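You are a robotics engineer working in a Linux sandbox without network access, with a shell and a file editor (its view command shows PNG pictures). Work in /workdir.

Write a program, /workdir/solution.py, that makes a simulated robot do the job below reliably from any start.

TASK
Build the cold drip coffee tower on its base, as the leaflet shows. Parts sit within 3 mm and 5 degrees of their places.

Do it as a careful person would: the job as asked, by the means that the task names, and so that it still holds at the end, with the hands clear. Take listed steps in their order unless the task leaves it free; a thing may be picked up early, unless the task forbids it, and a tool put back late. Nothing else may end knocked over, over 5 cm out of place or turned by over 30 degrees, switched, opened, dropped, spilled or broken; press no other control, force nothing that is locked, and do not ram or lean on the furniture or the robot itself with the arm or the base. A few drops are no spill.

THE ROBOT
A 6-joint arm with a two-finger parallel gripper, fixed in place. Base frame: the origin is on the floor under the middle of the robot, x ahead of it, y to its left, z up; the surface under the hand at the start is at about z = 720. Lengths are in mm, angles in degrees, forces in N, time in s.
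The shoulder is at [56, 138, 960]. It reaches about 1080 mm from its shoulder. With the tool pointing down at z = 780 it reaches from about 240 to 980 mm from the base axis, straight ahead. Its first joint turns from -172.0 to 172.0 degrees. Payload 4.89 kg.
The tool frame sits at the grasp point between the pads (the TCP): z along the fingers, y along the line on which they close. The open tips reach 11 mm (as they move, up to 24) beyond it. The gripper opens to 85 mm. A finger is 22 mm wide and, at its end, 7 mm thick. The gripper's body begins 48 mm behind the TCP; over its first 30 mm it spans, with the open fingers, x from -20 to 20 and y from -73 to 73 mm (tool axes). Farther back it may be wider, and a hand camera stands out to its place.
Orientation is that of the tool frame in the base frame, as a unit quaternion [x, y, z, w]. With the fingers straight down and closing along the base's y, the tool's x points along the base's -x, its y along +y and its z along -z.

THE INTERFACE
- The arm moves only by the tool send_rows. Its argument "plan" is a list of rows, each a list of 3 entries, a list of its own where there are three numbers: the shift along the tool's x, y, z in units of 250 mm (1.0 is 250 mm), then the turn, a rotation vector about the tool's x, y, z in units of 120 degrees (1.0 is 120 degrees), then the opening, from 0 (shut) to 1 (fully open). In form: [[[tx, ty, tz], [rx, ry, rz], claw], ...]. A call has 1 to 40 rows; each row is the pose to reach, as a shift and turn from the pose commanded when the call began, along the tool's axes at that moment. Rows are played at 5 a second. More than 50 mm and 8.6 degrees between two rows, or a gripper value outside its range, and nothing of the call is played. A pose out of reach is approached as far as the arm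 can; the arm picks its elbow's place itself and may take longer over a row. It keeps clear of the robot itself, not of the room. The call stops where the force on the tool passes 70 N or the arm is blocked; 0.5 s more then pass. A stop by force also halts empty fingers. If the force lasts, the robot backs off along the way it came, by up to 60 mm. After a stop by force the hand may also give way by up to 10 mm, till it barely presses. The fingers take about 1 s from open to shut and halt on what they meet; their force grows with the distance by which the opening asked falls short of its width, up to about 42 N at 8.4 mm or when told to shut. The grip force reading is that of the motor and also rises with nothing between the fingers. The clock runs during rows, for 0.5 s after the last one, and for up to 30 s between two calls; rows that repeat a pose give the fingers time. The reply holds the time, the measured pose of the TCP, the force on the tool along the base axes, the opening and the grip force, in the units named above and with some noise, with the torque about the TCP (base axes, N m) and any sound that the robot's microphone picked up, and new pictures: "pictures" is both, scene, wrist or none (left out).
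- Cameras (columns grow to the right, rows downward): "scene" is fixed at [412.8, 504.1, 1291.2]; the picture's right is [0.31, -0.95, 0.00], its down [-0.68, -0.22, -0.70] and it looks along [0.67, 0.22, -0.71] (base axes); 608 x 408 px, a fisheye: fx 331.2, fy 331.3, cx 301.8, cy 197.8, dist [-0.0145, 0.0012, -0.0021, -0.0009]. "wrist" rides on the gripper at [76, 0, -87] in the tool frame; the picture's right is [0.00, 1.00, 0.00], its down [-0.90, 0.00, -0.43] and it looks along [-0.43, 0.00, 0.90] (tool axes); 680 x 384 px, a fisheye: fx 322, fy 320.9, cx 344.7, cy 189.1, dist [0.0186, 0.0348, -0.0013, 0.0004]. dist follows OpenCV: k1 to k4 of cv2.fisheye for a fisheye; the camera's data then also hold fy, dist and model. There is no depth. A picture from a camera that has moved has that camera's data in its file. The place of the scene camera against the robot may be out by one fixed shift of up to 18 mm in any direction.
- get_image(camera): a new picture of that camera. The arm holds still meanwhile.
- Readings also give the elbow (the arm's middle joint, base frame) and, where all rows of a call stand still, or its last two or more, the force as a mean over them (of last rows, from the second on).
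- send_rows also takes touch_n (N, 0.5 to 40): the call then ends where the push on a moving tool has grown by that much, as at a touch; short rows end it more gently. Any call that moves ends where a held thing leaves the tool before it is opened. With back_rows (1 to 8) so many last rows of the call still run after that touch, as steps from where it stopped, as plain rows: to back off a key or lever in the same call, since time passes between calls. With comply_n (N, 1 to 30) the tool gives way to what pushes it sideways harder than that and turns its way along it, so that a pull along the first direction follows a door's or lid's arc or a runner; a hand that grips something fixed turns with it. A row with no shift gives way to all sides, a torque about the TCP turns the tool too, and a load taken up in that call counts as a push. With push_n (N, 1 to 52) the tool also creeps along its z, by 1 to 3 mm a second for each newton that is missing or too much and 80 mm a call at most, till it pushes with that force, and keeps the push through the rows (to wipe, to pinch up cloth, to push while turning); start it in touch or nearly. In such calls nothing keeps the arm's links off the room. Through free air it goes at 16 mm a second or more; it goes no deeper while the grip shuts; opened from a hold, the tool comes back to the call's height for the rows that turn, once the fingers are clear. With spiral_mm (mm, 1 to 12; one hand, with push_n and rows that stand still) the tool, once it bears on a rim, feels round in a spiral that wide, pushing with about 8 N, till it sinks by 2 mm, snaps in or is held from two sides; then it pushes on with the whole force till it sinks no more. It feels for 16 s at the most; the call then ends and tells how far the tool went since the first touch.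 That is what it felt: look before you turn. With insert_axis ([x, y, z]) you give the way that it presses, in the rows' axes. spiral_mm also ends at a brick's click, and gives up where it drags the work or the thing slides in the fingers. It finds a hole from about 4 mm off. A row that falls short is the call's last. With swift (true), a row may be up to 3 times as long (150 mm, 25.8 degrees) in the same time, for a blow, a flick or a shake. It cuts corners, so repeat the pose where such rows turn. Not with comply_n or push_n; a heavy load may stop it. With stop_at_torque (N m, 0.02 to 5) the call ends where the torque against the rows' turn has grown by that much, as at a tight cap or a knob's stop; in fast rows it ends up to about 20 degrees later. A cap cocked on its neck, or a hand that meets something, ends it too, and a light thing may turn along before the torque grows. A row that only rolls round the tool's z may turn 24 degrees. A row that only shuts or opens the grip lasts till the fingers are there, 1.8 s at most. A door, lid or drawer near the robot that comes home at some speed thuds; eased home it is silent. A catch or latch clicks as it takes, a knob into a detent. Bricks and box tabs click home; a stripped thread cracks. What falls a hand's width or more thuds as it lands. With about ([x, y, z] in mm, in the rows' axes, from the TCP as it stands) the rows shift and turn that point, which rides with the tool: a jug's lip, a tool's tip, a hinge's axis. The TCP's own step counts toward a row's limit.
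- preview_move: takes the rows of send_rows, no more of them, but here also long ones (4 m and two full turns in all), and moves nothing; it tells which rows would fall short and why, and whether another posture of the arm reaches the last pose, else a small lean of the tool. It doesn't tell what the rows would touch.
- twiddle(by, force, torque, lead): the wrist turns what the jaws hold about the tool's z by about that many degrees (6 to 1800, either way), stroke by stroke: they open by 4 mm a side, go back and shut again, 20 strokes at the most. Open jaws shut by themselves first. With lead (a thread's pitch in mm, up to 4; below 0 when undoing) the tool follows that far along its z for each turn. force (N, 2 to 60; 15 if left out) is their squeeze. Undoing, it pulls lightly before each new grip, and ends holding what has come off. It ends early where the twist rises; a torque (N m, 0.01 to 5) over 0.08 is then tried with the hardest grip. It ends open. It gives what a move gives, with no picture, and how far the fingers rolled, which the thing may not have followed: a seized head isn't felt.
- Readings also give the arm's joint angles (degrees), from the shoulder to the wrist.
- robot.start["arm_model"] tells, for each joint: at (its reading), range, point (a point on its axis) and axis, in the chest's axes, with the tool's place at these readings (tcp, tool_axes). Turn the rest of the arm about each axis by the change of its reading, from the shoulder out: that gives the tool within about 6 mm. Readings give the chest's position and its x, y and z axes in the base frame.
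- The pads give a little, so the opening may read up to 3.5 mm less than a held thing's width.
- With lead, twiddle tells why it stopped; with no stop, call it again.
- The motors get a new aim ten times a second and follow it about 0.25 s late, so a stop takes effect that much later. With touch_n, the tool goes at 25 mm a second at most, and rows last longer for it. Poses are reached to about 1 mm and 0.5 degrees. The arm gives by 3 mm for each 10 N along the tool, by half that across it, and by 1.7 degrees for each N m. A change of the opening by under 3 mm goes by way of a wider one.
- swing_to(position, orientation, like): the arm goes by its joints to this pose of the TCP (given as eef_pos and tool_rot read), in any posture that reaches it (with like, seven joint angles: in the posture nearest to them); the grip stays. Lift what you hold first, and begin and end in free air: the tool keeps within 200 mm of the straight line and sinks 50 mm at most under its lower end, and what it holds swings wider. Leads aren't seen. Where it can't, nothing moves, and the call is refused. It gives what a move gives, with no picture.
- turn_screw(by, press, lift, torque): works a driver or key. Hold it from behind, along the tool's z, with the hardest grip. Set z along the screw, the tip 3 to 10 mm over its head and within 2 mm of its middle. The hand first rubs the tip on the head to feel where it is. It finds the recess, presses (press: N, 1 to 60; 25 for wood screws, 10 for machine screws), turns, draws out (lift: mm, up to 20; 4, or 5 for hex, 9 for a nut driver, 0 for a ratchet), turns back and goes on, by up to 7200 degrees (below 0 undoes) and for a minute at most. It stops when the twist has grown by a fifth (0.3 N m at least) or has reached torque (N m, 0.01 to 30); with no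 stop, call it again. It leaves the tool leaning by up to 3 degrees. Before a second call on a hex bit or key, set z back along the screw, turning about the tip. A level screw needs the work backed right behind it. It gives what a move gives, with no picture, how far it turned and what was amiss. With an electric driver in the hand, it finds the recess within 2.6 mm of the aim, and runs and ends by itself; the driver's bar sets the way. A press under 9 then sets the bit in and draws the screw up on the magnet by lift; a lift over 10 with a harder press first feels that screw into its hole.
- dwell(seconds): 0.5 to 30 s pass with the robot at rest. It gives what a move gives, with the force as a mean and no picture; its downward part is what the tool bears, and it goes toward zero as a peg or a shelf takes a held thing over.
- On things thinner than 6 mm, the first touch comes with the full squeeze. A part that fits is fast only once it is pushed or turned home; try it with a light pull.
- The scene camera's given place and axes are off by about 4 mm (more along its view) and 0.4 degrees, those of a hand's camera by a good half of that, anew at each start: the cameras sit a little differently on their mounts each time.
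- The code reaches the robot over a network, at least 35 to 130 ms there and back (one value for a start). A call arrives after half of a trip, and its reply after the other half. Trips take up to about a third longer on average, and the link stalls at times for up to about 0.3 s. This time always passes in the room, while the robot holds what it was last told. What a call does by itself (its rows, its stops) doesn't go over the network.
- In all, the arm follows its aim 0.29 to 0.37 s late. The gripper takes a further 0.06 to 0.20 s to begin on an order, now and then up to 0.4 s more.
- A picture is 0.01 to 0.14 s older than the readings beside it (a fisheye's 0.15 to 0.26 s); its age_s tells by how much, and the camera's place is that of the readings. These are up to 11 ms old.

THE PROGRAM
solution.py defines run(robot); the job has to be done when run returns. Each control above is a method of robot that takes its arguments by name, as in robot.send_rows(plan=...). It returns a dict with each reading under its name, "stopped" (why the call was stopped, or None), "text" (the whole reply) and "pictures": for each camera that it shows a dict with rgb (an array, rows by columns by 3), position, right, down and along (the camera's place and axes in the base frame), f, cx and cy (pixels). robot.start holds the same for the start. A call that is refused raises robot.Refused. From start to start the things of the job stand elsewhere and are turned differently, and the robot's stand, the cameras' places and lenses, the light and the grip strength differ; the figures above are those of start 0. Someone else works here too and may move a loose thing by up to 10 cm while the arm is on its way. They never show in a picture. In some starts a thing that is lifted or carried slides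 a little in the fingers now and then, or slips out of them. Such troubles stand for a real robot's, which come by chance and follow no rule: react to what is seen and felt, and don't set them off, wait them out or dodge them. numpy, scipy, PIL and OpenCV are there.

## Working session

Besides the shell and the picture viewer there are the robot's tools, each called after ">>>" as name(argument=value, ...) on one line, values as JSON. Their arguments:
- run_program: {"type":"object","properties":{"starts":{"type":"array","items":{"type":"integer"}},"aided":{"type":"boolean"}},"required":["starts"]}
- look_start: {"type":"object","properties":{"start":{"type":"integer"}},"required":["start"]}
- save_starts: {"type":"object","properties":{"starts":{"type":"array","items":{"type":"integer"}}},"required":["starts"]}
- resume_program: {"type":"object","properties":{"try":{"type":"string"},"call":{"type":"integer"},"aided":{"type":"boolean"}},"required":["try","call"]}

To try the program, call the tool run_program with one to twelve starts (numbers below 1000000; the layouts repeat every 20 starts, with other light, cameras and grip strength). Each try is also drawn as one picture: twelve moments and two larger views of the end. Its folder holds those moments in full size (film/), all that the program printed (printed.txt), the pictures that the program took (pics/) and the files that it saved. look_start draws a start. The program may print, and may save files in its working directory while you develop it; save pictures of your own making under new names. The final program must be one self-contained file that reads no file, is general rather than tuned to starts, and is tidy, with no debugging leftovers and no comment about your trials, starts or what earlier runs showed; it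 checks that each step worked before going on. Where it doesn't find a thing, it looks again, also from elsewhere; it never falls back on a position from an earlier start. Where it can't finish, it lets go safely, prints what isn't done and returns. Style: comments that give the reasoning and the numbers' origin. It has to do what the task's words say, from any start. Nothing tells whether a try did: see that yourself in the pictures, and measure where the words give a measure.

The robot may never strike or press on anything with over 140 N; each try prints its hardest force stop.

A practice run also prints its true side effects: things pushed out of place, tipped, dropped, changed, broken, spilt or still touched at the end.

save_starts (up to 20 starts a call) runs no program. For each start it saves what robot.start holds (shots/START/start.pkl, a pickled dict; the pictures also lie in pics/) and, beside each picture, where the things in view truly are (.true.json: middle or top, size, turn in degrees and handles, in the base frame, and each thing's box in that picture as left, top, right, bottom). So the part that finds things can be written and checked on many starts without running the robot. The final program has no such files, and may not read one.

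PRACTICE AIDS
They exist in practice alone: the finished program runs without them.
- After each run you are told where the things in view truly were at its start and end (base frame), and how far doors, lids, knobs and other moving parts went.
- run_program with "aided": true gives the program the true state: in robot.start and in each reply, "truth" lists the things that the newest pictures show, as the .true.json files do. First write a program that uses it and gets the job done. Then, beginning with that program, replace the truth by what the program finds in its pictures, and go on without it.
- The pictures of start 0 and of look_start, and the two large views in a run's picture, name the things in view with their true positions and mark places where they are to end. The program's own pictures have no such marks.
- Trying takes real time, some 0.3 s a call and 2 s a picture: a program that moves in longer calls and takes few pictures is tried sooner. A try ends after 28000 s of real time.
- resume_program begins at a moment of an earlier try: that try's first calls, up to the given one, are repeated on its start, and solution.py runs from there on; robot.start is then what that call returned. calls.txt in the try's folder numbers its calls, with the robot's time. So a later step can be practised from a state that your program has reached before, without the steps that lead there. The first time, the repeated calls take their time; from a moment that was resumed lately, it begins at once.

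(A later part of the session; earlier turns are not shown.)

```bash
cd /workdir && cat src/e_task.py | sed -n 1,420p
```

```text
# ---------------------------------------------------------------- how things rest

# The two circles (height on the axis, radius) that a part rolls on when it lies on its side.
ROLLS_ON = {VALVE: ((26, 9.8), (74, 7.3)), SPREADER: ((3, 21.8), (39, 4.8)),
            PALE_POST: ((0, 8.3), (88, 8.3)), DARK_POST: ((0, 8.3), (100, 8.3)),
            GLASS: ((0, 28.5), (66, 28.5)), CHAMBER: ((14, 26), (76, 26)), RESERVOIR: ((13, 31), (74, 31))}


def standing(place):
    return place[2, 2] > np.cos(np.radians(25))


def centred(shape, place):
    """The same way of resting, with the thing's middle over the origin."""
    return shifted(place, -apply(place, shape.middle()) * (1, 1, 0))


def lying(shape, levels):
    """A part on its side with its axis toward x and its two circles resting at these levels."""
    (z1, r1), (z2, r2) = ROLLS_ON[shape]
    slope = np.arctan((r2 - r1) / (z2 - z1)) + np.arcsin((levels[1] - levels[0]) / (z2 - z1))
    height = levels[0] + r1 * np.cos(slope) - z1 * np.sin(slope)
    return centred(shape, pose(height * UP, turn('y', 90 - np.degrees(slope))))


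def rests(shape, table):
    """The ways in which a loose thing may rest, the usual one first. What lies on its side
    may do so with either end on the rack."""
    upright = [pose((table + z) * UP) for z in {DECK: (RAIL_TOP, 0), VALVE: ()}.get(shape, (0,))]
    levels = product((table, table + RACK_TOP), repeat=2) if shape in ROLLS_ON else ()
    return upright + [lying(shape, pair) for pair in levels]


def turns(shape, rest):
    """The turns about the vertical that make a resting thing look different."""
    if shape in (BASE, DECK, RACK):
        return np.arange(-90, 90, 2)
    if shape is FULL_RACK:
        return np.arange(0, 360, 1.5)
    return np.arange(0, 360, 6) if shape is PUMP or not standing(rest) else (0,)


def footing(shape, place):
    """The frame that a resting thing turns and tips about: at its foot, or its lowest point."""
    if standing(place):
        return pose(place[:3, 3])
    points = apply(place, shape.hull())
    return pose(points[points[:, 2].argmin()], turn('z', heading(place[:3, 2])))


def around(part, reach):
    """A window of the worktop round a part."""
    x, y = part.middle()[:2]
    return x - reach, y - reach, x + reach, y + reach


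# ---------------------------------------------------------------- grips and seats

# width: what the pads close on. tip: height of the fingertips on the standing part.
# bite: how far above the fingertips the hold's middle lies.
Grip = namedtuple('Grip', 'width tip bite')
GRIPS = {GLASS: Grip(56.6, 38, 14), CORK: Grip(58.6, 5.5, 5), CHAMBER: Grip(51.6, 48, 14),
         SPREADER: Grip(9.4, 22, 9), RESERVOIR: Grip(62, 46, 14), LID: Grip(18, 14.5, 7),
         VALVE: Grip(14.5, 61.5, 7), PALE_POST: Grip(17, 62, 13), DARK_POST: Grip(17, 72, 14),
         # A deck is wider than the hand opens: one finger goes into its middle hole, where its
         # corners bear 13.5 from the centre, and the other onto a long side, 52.5 from it.
         DECK: Grip(39, -4, 9)}
YAWS = np.arange(0, 360, 15)
OVER_TABLE = 1  # the fingertips' height when they take what lies flat
HOVER = 105  # from this far above a grip, the camera has the part in the middle of its picture


def lying_grip(part, width, along, yaw, pitch, aside=0):
    """The tool with its pads on a lying part's axis, so far along it, and their lowest corner
    just over the table. At a yaw of 0 the camera looks from the part's foot to its top."""
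    middle = apply(part.pose, along * UP)
    depth = min(middle[2] - part.hull()[:, 2].min() - OVER_TABLE, 12)
    sin, cos = np.sin(np.radians(abs(pitch))), np.cos(np.radians(pitch))
    across = min(depth / (sin + 1e-9), 22) / 2  # 22: a finger's width
    contact = (aside - np.sign(pitch) * (11 - across), 0, tip_reach(width) - (depth - across * sin) / cos)
    return pose(middle, down(heading(part.pose[:3, 2]) + yaw, pitch)) @ pose(np.negative(contact))


def grips(part, table):
    """Ways to take a part that is to be set upright, best first: each a width, and poses of
    the tool that hold the part alike."""
    width, tip, bite = GRIPS[part.shape]
    if not standing(part.pose):
        # The fingers lean toward the part's foot, so the hand leans as far to stand it up.
        # The first two ways show the camera the part's side, the others only its top.
        for yaw, pitch in (0, 45), (0, 35), (180, -45), (180, -35):
            yield width, [lying_grip(part, width, tip + bite, yaw, pitch)]
        return
    tip = max(tip, table + OVER_TABLE - part.pose[2, 3])
    for pitch in (0, -8, 8, -16, 16, -26, 26, -38, 38):
        lean = np.radians(abs(pitch))
        height = tip + bite * np.cos(lean) + 11 * np.sin(lean)  # 11: half a finger
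        for side in ((33, -33) if part.shape is DECK else (0,)):
            tool = pose((0, side, height), down(0, pitch)) @ pose((0, 0, bite - tip_reach(width)))
            yield width, [part.pose @ pose(rotation=turn('z', yaw)) @ tool
                          for yaw in ((0, 180) if part.shape is DECK else YAWS)]


def flat_grips(part):
    """Ways to take a lying part that stays lying: across it, or else by its two ends."""
    (width, tip, bite), length = GRIPS[part.shape], part.shape.height()
    ways = [(width, tip + bite, 0, 0)]
    if part.shape is VALVE:
        ways += [(9.4, 11, 0, 0)] + [(length, length / 2, 90, aside) for aside in (0, 4, -4)]  # 9.4: its needle
    for pitch, (width, along, yaw, aside), flip in product((0, -20, 20, -35, 35), ways, (0, 180)):
        if not (pitch and aside):
            yield width, [lying_grip(part, width, along, yaw + flip, pitch, aside)]


class Seat:
    """Where a part belongs: at a point of another part, or on the shoulders of four posts."""

    def __init__(self, supports, point):
        self.supports, self.point = supports, point
        self.entry = supports[0].shape.height() - point[2]  # how deep the part goes in

    @property
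    def pose(self):
        points = np.array([apply(thing.pose, self.point) for thing in self.supports])
        if len(points) == 1:
            return pose(points[0])
        spokes = (points - points.mean(0))[:, :2] @ (1, 1j)
        yaw = np.angle(spokes @ np.conj(np.array(CORNERS) @ (1, 1j)), deg=True)
        return pose(points.mean(0), turn('z', yaw))

    def tools(self, hold):
        """The poses of the tool that put a part, held like this, on the seat."""
        yaws = YAWS if len(self.supports) == 1 else (0, 180)
        return [self.pose @ pose(rotation=turn('z', yaw)) @ inverse(hold) for yaw in yaws]

    def touched(self):
        """The support that the hand may come as near to as the part's grip brings it."""
        return self.supports if len(self.supports) == 1 else []


class Spot:
    """A place to leave a part at for a while: on the table, or where it was taken from."""
    supports, entry = (), 14  # as deep as the rack's pins go

    def __init__(self, shape, place):
        self.pose, self.yaws = place, YAWS if len(turns(shape, place)) == 1 else (0,)

    def tools(self, hold):
        return [self.pose @ pose(rotation=turn('z', yaw)) @ inverse(hold) for yaw in self.yaws]

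    def touched(self):
        return []


# room: the least gap to other things, at the part and at its seat.
Plan = namedtuple('Plan', 'room tool width opening')


class Stuck(Exception):
    """The job can't go on."""


class Setback(Stuck):
    """A step went wrong in a way that another try may mend."""


class Lost(Setback):
    """A part is not where it was thought to be."""


# ---------------------------------------------------------------- the job

WORKTOP = (120, -220, 1080, 820)  # the part of the table that the arm reaches
LOOSE = (CORK, SPREADER, CHAMBER, RESERVOIR, GLASS, LID, VALVE)
POSTS = (PALE_POST, DARK_POST)
PEGGED = (*POSTS, VALVE)  # these stand on a pin or in a hole, where they may lean
# Agreements: the bare table gives up to 0.2, a part in plain sight 0.5 to 0.85.
FAINT, LIKELY, SURE = 0.2, 0.3, 0.42


class Builder:
    def __init__(self, robot):
        self.arm, self.camera = Arm(robot), Camera(robot.start)
        self.table = 720.0  # as the task gives it, until the fingers have felt it
        self.base = self.rack = self.socket = self.rails = None
        self.fixtures, self.loose, self.built = [], [], []
        # The part in the hand, its pose in the tool frame, its width there, and where it came from.
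        self.held = self.hold = self.width = self.origin = None

    def things(self, *apart_from):
        return [t for t in self.fixtures + self.loose + self.built if t not in apart_from]

    # ---- moving

    def room(self, tools):
        load = None if self.held is None else apply(self.hold, self.held.shape.hull())
        return self.arm.room(tools, max(self.arm.width, self.arm.opening), self.things(self.held), self.table, load)

    def raised(self, tool, level):
        """The pose lifted to this level, and moved in or out as far as the arm's reach asks."""
        tool = shifted(tool, (level - tool[2, 3]) * UP)
        inward = unit((self.arm.shoulder - tool[:3, 3]) * (1, 1, 0))
        options = (shifted(tool, pull * inward) for pull in sorted(range(-200, 300, 25), key=abs))
        return next((t for t in options if self.arm.links(t) is not None), tool)

    def check_grip(self):
        """Shut fingers close further as soon as the part has left them."""
        if self.held is not None:
            self.held.pose = self.arm.tool @ self.hold
            if abs(self.arm.width - self.width + 1) > 5:
                self.held = None
                raise Lost('it slipped out of the fingers')

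    def go(self, *poses, step=48):
        arrived = self.arm.move(*poses, step=step)
        self.check_grip()
        if not arrived:
            raise Setback(f"the arm did not get there ({self.arm.reply['stopped'] or 'out of reach'})")

    def travel(self, goal):
        """Go to a pose in free air, by the lowest way that keeps clear of everything."""
        def reached(way):  # the arm may stand just outside the reach that its model allows
            return list(dropwhile(lambda t: self.arm.links(t) is None, self.arm.path([start, *way], 40))) or way

        start = self.arm.aim
        # A way needs no more room than its ends have, but it never leads into anything.
        wanted = min(20, self.room(reached([start, goal])[:1]) - 1, max(self.room([goal]) - 1, 0))
        level, tight = max(start[2, 3], goal[2, 3]), []
        for rise in (None, 0, 35, 70, 110, 160, 220, 290):
            way = [goal] if rise is None else [self.raised(start, level + rise), self.raised(goal, level + rise), goal]
            gap = self.room(reached(way))
            if gap < max(wanted, 0):
                tight.append((gap, way))
            elif self.arm.reaches(way):
                return self.go(*way)
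        for gap, way in sorted(tight, key=lambda entry: -entry[0]):
            if gap > min(wanted, 0) and self.arm.reaches(way):
                return self.go(*way)
        raise Setback('the arm has no free way')

    def rise(self, height):
        """Straight up, and gently for the first 25 mm."""
        start = self.arm.aim
        self.go(*[shifted(start, h * UP) for h in (25, height) if h <= height], step=25)

    def back_off(self):
        """Draw the empty hand up out of whatever it is in, and open it."""
        for _ in range(5):
            if self.arm.room([self.arm.aim], 85, self.things(), self.table) > 10:
                break
            self.arm.move(shifted(self.arm.aim, 30 * UP), step=25)
        self.arm.grip(85)

    def look(self):
        reply = self.arm.picture()
        self.check_grip()
        view = View(self.camera, reply, self.things())
        save_view(self, view, reply)  # DEV
        return view

    def look_from(self, tool):
        """A view from this pose, or from as little above it as the things round it allow."""
        options = (self.raised(tool, tool[2, 3] + rise) for rise in range(0, 300, 20))
        self.travel(next((t for t in options if self.room([t]) > 15), tool))
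        return self.look()

    def look_down(self, thing, height, yaws):
        """Views with the hand so high over a thing, turned from straight ahead by these angles."""
        point = np.r_[thing.middle()[:2], thing.hull()[:, 2].min() + height]
        ahead = self.arm.plane(pose(point, down(0)))
        return [self.look_from(pose(point, down(ahead + yaw))) for yaw in yaws]

    # ---- finding

    def survey(self, turned):
        """Views of the whole worktop from two arcs, 380 mm above it."""
        self.arm.opening, views = 85, []
        for radius, bearing in (400, 0), (400, 36), (400, 68), (690, 57), (690, 36), (690, 15), (690, -6):
            eye = self.arm.shoulder * (1, 1, 0) + turn('z', bearing + turned) @ (radius, 0, self.table + 380)
            axes = down(bearing + turned, 10)
            views.append(self.look_from(pose(eye - axes @ self.camera.mount[:3, 3], axes)))
        return views

    def candidates(self, chart, shape, ways=None, apart_from=()):
        """Places in the chart's window that look like the shape resting in one of these ways,
        by default its usual one. Gives (agreement, pose), best first."""
        found = []
        for rest in ways or rests(shape, self.table)[:1]:
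            yaws = turns(shape, rest)
            for place in chart.matches(shape, rest, yaws, 8):
                spread = (2, 2, 0, 0, 2 * (not standing(rest)), 3 * (len(yaws) > 1))
                place = refine(chart.views, shape, place, spread, footing(shape, place), None, apart_from)
                found.append((agreement(chart.views, shape, place, apart_from), place))
        return sorted(found, key=lambda entry: -entry[0])

    def taken(self, shape, place, apart_from=()):
        """Whether another known thing stands at this place."""
        bottom = place[:3, 3] + 3 * UP if standing(place) else apply(place, shape.middle()) - 3 * UP
        column = bottom + np.outer(np.arange(0, 40, 6), UP)
        return any(t.distance(column).min() < 2 for t in self.things(self.rails, *apart_from))

    def take_stock(self):
        """Find everything, with more views from elsewhere as long as something is missing."""
        for turned in (0, -12, 12):
            with suppress(Setback):
                views = self.survey(turned)
                if self.find_kit(views) and self.calibrate(views) and self.find_kit(views):
                    break
        else:
            raise Stuck('the base, the decks and the rack were not all found')
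        views += self.sort_posts()
        # The valve may hide behind the posts; it lies too low to be in the way, so it can wait.
        if self.find_loose(views) - {VALVE}:
            views += self.survey(turned + 8)
            self.find_loose(views)
        for score, place in self.candidates(Chart(views, around(self.rack, 260), 1.5, 50), PUMP):
            if score > LIKELY and not self.taken(PUMP, place):
                self.fixtures.append(Thing(PUMP, place))
                note('pump', score, apply(inverse(self.rack.pose), place[:3, 3])[:2])  # DEV
        self.measure(self.base, self.look_down(self.base, 125, (90, -90)))

    def find_kit(self, views):
        """Enter the base, the decks and the posts, with what holds them and the leaflets behind."""
        for view in views:
            view.screen([])
        chart = Chart(views, WORKTOP, 2, 130)
        found = [entry for shape, count in ((BASE, 1), (FULL_RACK, 1), (DECK, 2))
                 for entry in self.candidates(chart, shape)[:count]]
        note('kit', np.array([score for score, _ in found]) * 100)  # DEV
        if len(found) < 4 or min(score for score, _ in found) < LIKELY:
            return False
        base, rack, *decks = (place for _, place in found)
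        # The decks lie in a row on two rails, and the leaflet leans back 28 degrees behind them.
        middle = (decks[0][:3, 3] + decks[1][:3, 3]) / 2
        row = pose((*middle[:2], self.table), decks[0][:3, :3])
        if row[:3, 1] @ (middle - self.arm.shoulder) < 0:
            row = row @ pose(rotation=turn('z', 180))
        foot = row @ pose((0, 68, 0))
        sheets = foot @ pose(rotation=turn('x', -28))
        change = search(views, LEAFLETS, sheets, {0: (-90, 90, 4), 1: (-30, 30, 2.5), 5: (-8, 8, 1)}, foot)
        note('leaflet', change, agreement(views, LEAFLETS, nudged(sheets, change, foot)))  # DEV
        self.base, self.rack, self.rails = Thing(BASE, base), Thing(RACK, rack), Thing(RAILS, row)
        self.socket = Thing(SOCKET, rack @ pose((*RACK_SOCKET, 0)))
        self.fixtures = [self.socket, self.rack, self.rails, Thing(LEAFLETS, nudged(sheets, change, foot))]
        self.loose = [Thing(DECK, place) for place in decks]
        self.loose += [Thing(DARK_POST, rack @ pose((*slot, RACK_TOP))) for slot in RACK_SLOTS]
        self.built = [self.base]
        for view in views:
            view.screen(self.things())
        return True

    def find_loose(self, views):
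        """Enter the small parts, the clearest first; gives the shapes that were not found."""
        self.loose = [t for t in self.loose if t.shape not in LOOSE]
        chart, missing = Chart(views, WORKTOP, 2, 90), set(LOOSE)
        found = [(score, shape, place) for shape in LOOSE for score, place in self.candidates(chart, shape)]
        for score, shape, place in sorted(found, key=lambda entry: -entry[0]):
            if shape in missing and score > LIKELY and not self.taken(shape, place):
                self.loose.append(Thing(shape, place))
                missing.remove(shape)
                note('found', shape.name, score, place[:2, 3], true_of(self, self.loose[-1], place))  # DEV
        return missing

    def calibrate(self, views):
        """The camera's mount is a few mm out, the fits less than one. Views of a deck from three
        sides and two heights show by how much, once the fingers have felt how high it lies.
        False if the views can't be brought to agree."""
        decks = [t for t in self.loose if t.shape is DECK]
        deck = min(decks, key=lambda t: np.linalg.norm(t.pose[:3, 3] - self.arm.shoulder))
        close = [self.look_down(deck, height, [yaw])[0]
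                 for yaw, height in ((-120, 150), (-120, 70), (0, 70), (0, 150), (120, 150), (120, 70))]
        tips = [deck.pose @ pose((0, 0, DECK.height() + tip_reach(85)), down(yaw)) for yaw in (90, -90)]
        tool = self.best_of(tips, 85, [deck])[1]
        self.travel(shifted(tool, 35 * UP))
        felt = self.arm.feel(shifted(tool, -15 * UP))
        error = self.arm.tool[2, 3] - tool[2, 3]
        self.rise(50)
        note('table', error, felt)  # DEV
        if not felt:
            return False
        if abs(error) > 1.5:  # a touch tells the height to about 1 mm
            self.table += error
            for thing in self.things():
                thing.pose = shifted(thing.pose, error * UP)
        calibrate(self.camera, views + close, decks)
        note('calib', self.camera.error, min(agreement([view], DECK, deck.pose, [deck]) for view in close))  # DEV
        return all(agreement([view], DECK, deck.pose, [deck]) > FAINT for view in close)

    def sort_posts(self):
        """Tell the four pale posts from the dark ones by their shoulders, which are 12 mm lower."""
        views = self.look_down(self.rack, 175, (100, 0, -100))
        self.measure(self.rack, views)
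        self.socket.pose = self.rack.pose @ pose((*RACK_SOCKET, 0))
        posts = [t for t in self.loose if t.shape in POSTS]
        for post, slot in zip(posts, RACK_SLOTS):
            post.pose = self.rack.pose @ pose((*slot, RACK_TOP))
        paleness = [agreement(views, PALE_POST, t.pose, [t]) - agreement(views, DARK_POST, t.pose, [t]) for t in posts]
        for k in np.argsort(paleness)[4:]:
            posts[k].shape = PALE_POST
        note('posts', np.sort(paleness) * 100)  # DEV
        return views

    def measure(self, thing, views, least=SURE):
        """Fit a thing closely; False, and no change, if the pictures don't show it there."""
        leans = thing.shape in PEGGED and standing(thing.pose)
        tips, spins = leans or not standing(thing.pose), len(turns(thing.shape, thing.pose)) > 1
        grid = {k: (-4, 4, 1) for k in (0, 1)} | {k: (-8, 8, 2) for k in (3, 4) if leans}
        score, fit = follow(views, thing, thing.pose, footing(thing.shape, thing.pose),
                            (1, 1, 0, 0.2 * leans, 0.2 * tips, spins), (1.5, 1.5, 0, 3 * leans, 3 * tips, 2 * spins), grid)
        note_fit(self, views, thing, fit, score)  # DEV
        if score >= SURE:
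            thing.pose = fit
        return score >= least

    def spot(self, part, views, reach):
        """Find a part within reach of its last place, upright if it was so."""
        chart = Chart(views, around(part, reach), 1, 90)
        ways = [rest for rest in rests(part.shape, self.table) if standing(rest) == standing(part.pose)]
```

```bash
cd /workdir && cat src/e_task.py | sed -n 420,771p
```

```text
        ways = [rest for rest in rests(part.shape, self.table) if standing(rest) == standing(part.pose)]
        for score, place in self.candidates(chart, part.shape, ways, [part]):
            if score > SURE and not self.taken(part.shape, place, [part]):
                note('spot', part.shape.name, score, place[:3, 3], 'tilt', angle_between(place[:3, 2], UP), true_of(self, part, place))  # DEV
                part.pose = place
                return True
        return False

    def racked(self):
        """The rack and all that stands on it."""
        parts = [t for t in self.loose if t.shape in PEGGED and standing(t.pose)]
        return [self.rack, self.socket] + [t for t in parts if self.rack.distance(t.pose[None, :3, 3])[0] < 3]

    def relocate(self, thing):
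        """Find the tower or the rack that a thing belongs to again, in case it was moved."""
        group = self.built if thing in self.built else self.racked()
        board = [t for t in group if t.shape in (BASE, DECK, RACK)][-1]
        views = self.look_down(board, 220, (70, -70))
        chart = Chart(views, around(board, 125), 1.5, 130)
        score, place = max(self.candidates(chart, board.shape, [centred(board.shape, board.pose)], group),
                           key=lambda entry: entry[0], default=(0, None))
        note('RELOCATE', board.shape.name, score, None if place is None else delta(board.pose, place, board.pose))  # DEV
        if score < SURE:
            raise Setback(f'the {board.shape.name} is not seen')
        move = place @ inverse(board.pose)
        for member in group:
            member.pose = move @ member.pose
        for view in views:
            view.screen(self.things())
        return views

    def seek(self, part):
        """Look for a lost part round its last place, and then all over the worktop. The
        likeliest places get a close look."""
        if part in self.racked() and self.measure(part, self.relocate(part)):
            return
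        ways, tried = rests(part.shape, self.table), []
        part.pose = shifted(ways[0], part.middle() * (1, 1, 0))
        self.loose.remove(part)
        try:
            for turned in (None, 0, -12, 12):
                chart = (Chart(self.look_down(part, 260, (-70, 70)), around(part, 250), 1.5, 90) if turned is None
                         else Chart(self.survey(turned), WORKTOP, 2, 90))
                guesses = [place for score, place in self.candidates(chart, part.shape, ways)
                           if score > FAINT and not self.taken(part.shape, place)]
                for guess in islice((g for g in guesses if all(apart(g, place) > 40 for place in tried)), 3):
                    tried.append(guess)
                    part.pose = guess
                    if self.spot(part, self.look_down(part, 160, (-60, 60)), 70):
                        return
        finally:
            self.loose.append(part)
        raise Stuck(f'the {part.shape.name} is nowhere to be seen')

    # ---- taking

    def best_of(self, tools, width, apart_from=()):
        """Of poses to come down on, the one with most room, as (room, pose). 12 mm are room
        enough; then the one with the wrist nearest to the middle of its roll is best."""
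        tools = sorted(tools, key=lambda t: abs(self.arm.stance(t)[6]))
        best = (-np.inf, tools[0])
        for tool in tools:
            way = [shifted(tool, height * UP) for height in (0, 20, 50, HOVER)]
            gap = self.arm.room(way, width, self.things(*apart_from), self.table)
            if gap > best[0] + 1:
                best = gap, tool
            if gap >= 12:
                break
        return best

    def plan(self, part, seat):
        """The first way to take a part that has 5 mm of room both there and at its seat, or
        else the one that has most."""
        best = Plan(0, None, None, None)
        ways = grips(part, self.table) if standing(seat.pose) else flat_grips(part)
        for (width, tools), spare in product(ways, (16, 8)):
            opening = min(width + spare, 85)
            gap, tool = self.best_of(tools, opening, [part])
            if gap > best.room + 0.5:
                gap = min(gap, self.best_of(seat.tools(inverse(tool) @ part.pose), width + 7, [part, *seat.touched()])[0])
                if gap > best.room + 0.5:
                    best = Plan(gap, tool, width, opening)
            if best.room >= 5:
                break
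        return best

    def approach(self, part, seat):
        """Bring the open fingers just above the part; gives the plan to grip it by."""
        for _ in range(5):
            plan = self.plan(part, seat)
            if plan.tool is None:
                raise Lost('the hand has no room to take it there')
            relative = inverse(part.pose) @ plan.tool
            note('take', part.shape.name, part.pose[:3, 3], 'yaw,pitch', ypr(plan.tool), 'open', plan.opening, 'room', plan.room)  # DEV
            self.arm.opening = 85
            self.travel(shifted(plan.tool, HOVER * UP))
            views = [self.look()]
            perched = part in self.racked() or standing(part.pose) and part.pose[2, 3] > self.table + RAIL_TOP + 1
            if not (self.measure(part, views) if perched else self.spot(part, views, 125)):
                raise Lost('it is not where it was')
            if np.abs(apply(part.pose @ relative, (0, 0, -60)) - apply(plan.tool, (0, 0, -60))).max() > 5:
                continue
            # Look again from just above it: that is more exact, and it may have been moved.
            above = part.hull()[:, 2].max() + 14 - apply(plan.tool, (0, 0, tip_reach(plan.opening)))[2]
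            self.arm.opening = plan.opening
            self.go(shifted(part.pose @ relative, above * UP), step=30)
            views.append(self.look())
            if self.measure(part, views[1:], least=LIKELY) and self.measure(part, views):
                self.go(shifted(part.pose @ relative, above * UP))
                return plan._replace(tool=part.pose @ relative)
            self.go(shifted(plan.tool, HOVER * UP))
        raise Lost('it is not seen clearly')

    def take(self, part, seat):
        _, tool, width, opening = self.approach(part, seat)
        if self.arm.feel(tool) and self.arm.tool[2, 3] > tool[2, 3] + 2:
            self.rise(HOVER)
            raise Setback('the fingers met something')
        at = self.arm.tool
        self.arm.grip(0)
        note('grip', self.arm.width, self.arm.reply['grip_force'], 'miss', (inverse(at) @ tool)[:3, 3], 'F', self.arm.reply['contact_force'])  # DEV
        if not width - 5 < self.arm.width < width + 2:
            self.arm.grip(opening)
            self.rise(HOVER)
            raise Lost('the fingers did not close on it')
        # The pads centre the part between them, and a deck's hole centres it on the finger too.
        miss = (inverse(at) @ tool)[:3, 3] * (part.shape is not DECK, 0, 1)
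        self.held, self.hold, self.width, self.origin = part, pose(miss) @ inverse(tool) @ part.pose, width, part.pose
        self.rise(HOVER)

    # ---- placing

    def check_hold(self):
        """Look how the part sits in the fingers, where it may have slid; gives the view."""
        view, part = self.look(), self.held
        pads = view.tool @ pose((0, 0, tip_reach(self.width) - GRIPS[part.shape].bite))
        wide = part.shape is DECK
        score, place = follow([view], part, view.tool @ self.hold, pads,
                              (0.5, 0.4 + wide, 0.3, 0.3, 0.5, wide), (1.5, 0.4 + wide, 4, 0.5 + 2 * wide, 4, 2 * wide),
                              {0: (-6, 6, 1), 2: (-3, 14, 1), 4: (-16, 16, 2)})
        note('hold', score, delta(view.tool @ self.hold, place, pads), 'w', self.arm.width, true_of(self, part, place))  # DEV
        keep(view, part, place, 'hold')  # DEV
        if score >= LIKELY:
            self.hold = inverse(view.tool) @ place
        return view

    def viewpoint(self, goal, seat):
        """A pose near the seat from which the camera sees it past the part in the hand."""
        ahead, aside = unit(-goal[:3, 0] * (1, 1, 0)), goal[:3, 1]
        options = []
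        for lift, forward, side in product((45, 90), (0, 35, 70), (0, 70, -70, 115, -115)):
            tool = shifted(goal, (seat.entry + lift) * UP + forward * ahead + side * aside)
            screens = [t for t in self.things(self.held) if not t.shape.clear] + [Thing(self.held.shape, tool @ self.hold)]
            sight = Sight(self.camera, tool, self.arm.width, screens)
            seen = sum(len(sight.edges(t.shape, t.pose, [t])[0]) for t in seat.supports)
            options.append((seen / np.sqrt(np.linalg.norm(sight.eye[:3, 3] - seat.pose[:3, 3])), tool))
        options.sort(key=lambda entry: -entry[0])
        return next((tool for _, tool in options if self.room([tool]) > 15), shifted(goal, HOVER * UP))

    def insert(self, goal, entry, tries):
        """Lower the part to the goal. Where it lands on a rim, lift it and try the likeliest
        spot beside that one: chamfers and play catch about 1.2 mm, the aim is good to 0.8."""
        def caught(offset):
            return np.exp(-(np.linalg.norm(spots - offset, axis=1) / 1.2) ** 4)

        # A harder push helps a pin along its chamfer. The shallow plugs of the cork and the lid
        # have none, and would only be tilted in the fingers.
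        pushes = ((3, 4), (8, 4)) if entry > 8 else ((3, 1.2),)
        spots = np.array(list(product(np.linspace(-4, 4, 21), np.linspace(-4, 4, 21), [0])))
        belief = np.exp(-np.linalg.norm(spots, axis=1) / 0.8)
        for _ in range(tries):
            offset = max(spots, key=lambda spot: belief @ caught(spot))
            self.go(shifted(goal, offset + (entry + 5) * UP), step=15)
            for force, step in pushes:
                felt = self.arm.feel(shifted(goal, offset - 6 * UP), force, step)
                self.check_grip()
                miss = self.arm.tool[:3, 3] - goal[:3, 3]
                note('down', force, offset[:2], 'short', miss[2], 'at', miss[:2], 'F', self.arm.reply['contact_force'], felt)  # DEV
                if miss[2] < 1:
                    break
            if felt and miss[2] < min(entry / 2, 4):
                return True
            belief *= 1 - 0.85 * caught(miss * (1, 1, 0))
            self.go(shifted(goal, offset + (entry + 5) * UP), step=15)
        return False

    def release(self):
        """Open just enough, and draw the hand straight up."""
        self.held = None
        self.arm.grip(min(self.width + 7, 85))
        self.rise(HOVER - 15)
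        self.arm.grip(85)

    def put(self, seat):
        """Set the part in the hand on a seat or a spot, and let go."""
        part = self.held
        for tries in (3, 6, 9):
            gap, goal = self.best_of(seat.tools(self.hold), self.width + 7, [part, *seat.touched()])
            note('put', gap, ypr(goal))  # DEV
            if gap < 0:
                raise Setback('the hand has no room to set it down')
            turned = inverse(seat.pose) @ goal @ self.hold
            if seat.supports:
                self.travel(self.viewpoint(goal, seat))
                view = self.check_hold()
                if not any([self.measure(support, [view], LIKELY) for support in seat.supports]):
                    self.relocate(seat.supports[0])
            self.travel(shifted(seat.pose @ turned @ inverse(self.hold), (seat.entry + 22) * UP))
            self.check_hold()
            if self.insert(seat.pose @ turned @ inverse(self.hold), seat.entry, tries):
                part.pose = seat.pose @ turned
                return self.release()
            self.rise(25)
        raise Setback('it does not go in')

    def inspect(self, part, seat):
        """Measure a part on its seat from two sides, which tells its height too."""
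        part.pose, spins = seat.pose, part.shape is DECK
        views, tool = [self.look()], self.arm.aim
        yaw = wrap(heading(tool[:3, 1]) - 90 - self.arm.plane(tool))
        views += self.look_down(part, tool[2, 3] - seat.pose[2, 3], [yaw - np.copysign(110, yaw)])
        score, fit = follow(views, part, seat.pose, seat.pose, (1, 1, 0, 0.2, 0.2, spins), (1.5, 1.5, 3, 3, 3, 2 * spins),
                            {0: (-4, 4, 1), 1: (-4, 4, 1), 2: (0, 8, 2)})
        note('inspect', part.shape.name, score, delta(seat.pose, fit, pose(seat.pose[:3, 3])), STATE['follow'], true_of(self, part, fit))  # DEV
        keep(views[0], part, fit, 'inspect'), keep(views[1], part, fit, 'inspect')  # DEV
        if score < LIKELY:
            raise Lost('it is not seen on its seat')
        part.pose = fit
        if np.linalg.norm(fit[:3, 3] - seat.pose[:3, 3]) > 3 or angle_between(fit[:3, 2], UP) > 5:
            raise Setback('it does not sit right')

    # ---- standing up what lies

    def clearings(self, part):
        """Points on the table before the rails with plenty of room round them, the nearest first."""
        points = [apply(self.rails.pose, (x, y, 0)) for x in range(-300, 151, 75) for y in range(-420, -119, 75)]
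        points = [p for p in points if min(t.distance(p[None] + 8 * UP)[0] for t in self.things(part)) > 85]
        return sorted(points, key=lambda point: np.linalg.norm(point - part.middle()))

    def lay_aside(self, part):
        """Move a lying part that is hemmed in to where the hand can take it to stand it up."""
        flat = lying(part.shape, (0, 0))
        for point, yaw in product(self.clearings(part), sorted(wrap(YAWS[::3]), key=abs)):
            there = Thing(part.shape, pose(point, turn('z', heading(part.pose[:3, 2]) + yaw)) @ flat)
            if any(self.best_of(tools, width + 16, [part])[0] >= 12 for width, tools in grips(there, self.table)):
                spot = Spot(part.shape, there.pose)
                if self.plan(part, spot).tool is not None:
                    self.take(part, spot)
                    return self.put(spot)

    def stand_up(self, part):
        """Stand a lying part up with the hand leaning, to take it anew from straight above:
        the valve in the rack's socket, a post on a free pin, anything else on the table."""
        if part.shape is VALVE:
            stands = [Seat([self.socket], (0, 0, SOCKET.height() - 25))]  # 25: up to its collar
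        elif part.shape in POSTS:
            stands = [Seat([self.rack], (*slot, RACK_TOP)) for slot in RACK_SLOTS]
            stands = [seat for seat in stands if not self.taken(part.shape, seat.pose, [part, self.rack])]
        else:
            stands = [Spot(part.shape, pose(point)) for point in self.clearings(part)]
        if all(self.plan(part, stand).room < 5 for stand in stands[:4]):
            self.lay_aside(part)
        if not stands:
            raise Stuck(f'there is no room to stand the {part.shape.name} up')
        stand = max(stands[:4], key=lambda stand: min(self.plan(part, stand).room, 5))
        self.take(part, stand)
        self.put(stand)

    # ---- building

    def next_part(self, shape):
        """Of like parts, the one that the growing tower would hem in most goes first."""
        def room(part):
            tools = next(grips(part, self.table))[1]
            return max(self.arm.room([tool], 85, [Thing(TOWER, self.base.pose)], -np.inf) for tool in tools)

        if not any(t.shape is shape for t in self.loose):
            self.loose.append(Thing(shape, pose(self.socket.pose[:3, 3] - 50 * UP)))
            self.seek(self.loose[-1])
        return min((t for t in self.loose if t.shape is shape), key=room)

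    def fit(self, shape, seat):
        """Bring a part to its seat, with new tries after setbacks."""
        part, lost, arrived = self.next_part(shape), False, False
        for _ in range(12):
            try:
                if self.held is not None:
                    self.put(Spot(shape, self.origin))
                elif arrived:  # also when it slipped just over the seat: it may have dropped in
                    self.inspect(part, seat)
                    self.loose.remove(part)
                    self.built.append(part)
                    return part
                elif lost:
                    self.seek(part)
                    lost = False
                else:
                    if not standing(part.pose):
                        self.stand_up(part)
                    self.take(part, seat)
                    self.put(seat)
            except Setback as setback:
                print(f'{shape.name}: {setback}; trying again')
                note('SETBACK', shape.name, setback)  # DEV
                lost = lost or isinstance(setback, Lost)
                if self.held is None:
                    self.back_off()
            arrived = not arrived and apart(part.pose, seat.pose) < 10
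        raise Stuck(f'the {shape.name} could not be fitted')

    def build(self):
        """The leaflet's steps. Each seat is where the part's foot comes to lie on its support."""
        self.take_stock()
        base = self.base
        glass = self.fit(GLASS, Seat([base], (0, 0, RECESS_FLOOR)))
        self.fit(CORK, Seat([glass], (0, 0, 66 - 6.7)))  # its plug goes into the glass
        pale = [self.fit(PALE_POST, Seat([base], (*corner, BASE_TOP))) for corner in CORNERS]
        deck = self.fit(DECK, Seat(pale, (0, 0, 88)))
        chamber = self.fit(CHAMBER, Seat([deck], (0, 0, 10 - 14)))  # its spout goes through the deck
        self.fit(SPREADER, Seat([chamber], (0, 0, 49)))  # on the coffee
        dark = [self.fit(DARK_POST, Seat([post], (0, 0, 88 + 10))) for post in pale]  # on the deck
        deck = self.fit(DECK, Seat(dark, (0, 0, 100)))
        reservoir = self.fit(RESERVOIR, Seat([deck], (0, 0, 10 - 12)))
        self.fit(VALVE, Seat([reservoir], (0, 0, 17 - 25)))  # its collar on the reservoir's floor
        self.fit(LID, Seat([reservoir], (0, 0, 74 - 6)))

    def withdraw(self):
        """Leave the hand empty and clear of everything. What it holds goes back to where it
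        came from, or else straight down till it rests."""
        with suppress(Stuck):
            if self.held is not None:
                self.put(Spot(self.held.shape, self.origin))
        with suppress(Stuck):
            if self.held is not None:
                any(self.arm.feel(shifted(self.arm.aim, -150 * UP)) for _ in range(3))
                self.release()
        self.back_off()


STEPS = (['catch glass', 'cork ring'] + 4 * ['pale post'] + ['lower deck', 'coffee chamber', 'drip spreader']
         + 4 * ['dark post'] + ['upper deck', 'reservoir', 'valve', 'lid'])


def run(robot):
    builder = Builder(robot)
    try:
        builder.build()
        print('The tower is built.')
    except (Stuck, robot.Refused) as problem:
        print(f"Stopped: {problem}. Not fitted: {', '.join(STEPS[len(builder.built[1:]):])}.")
    with suppress(robot.Refused):
        builder.withdraw()
```

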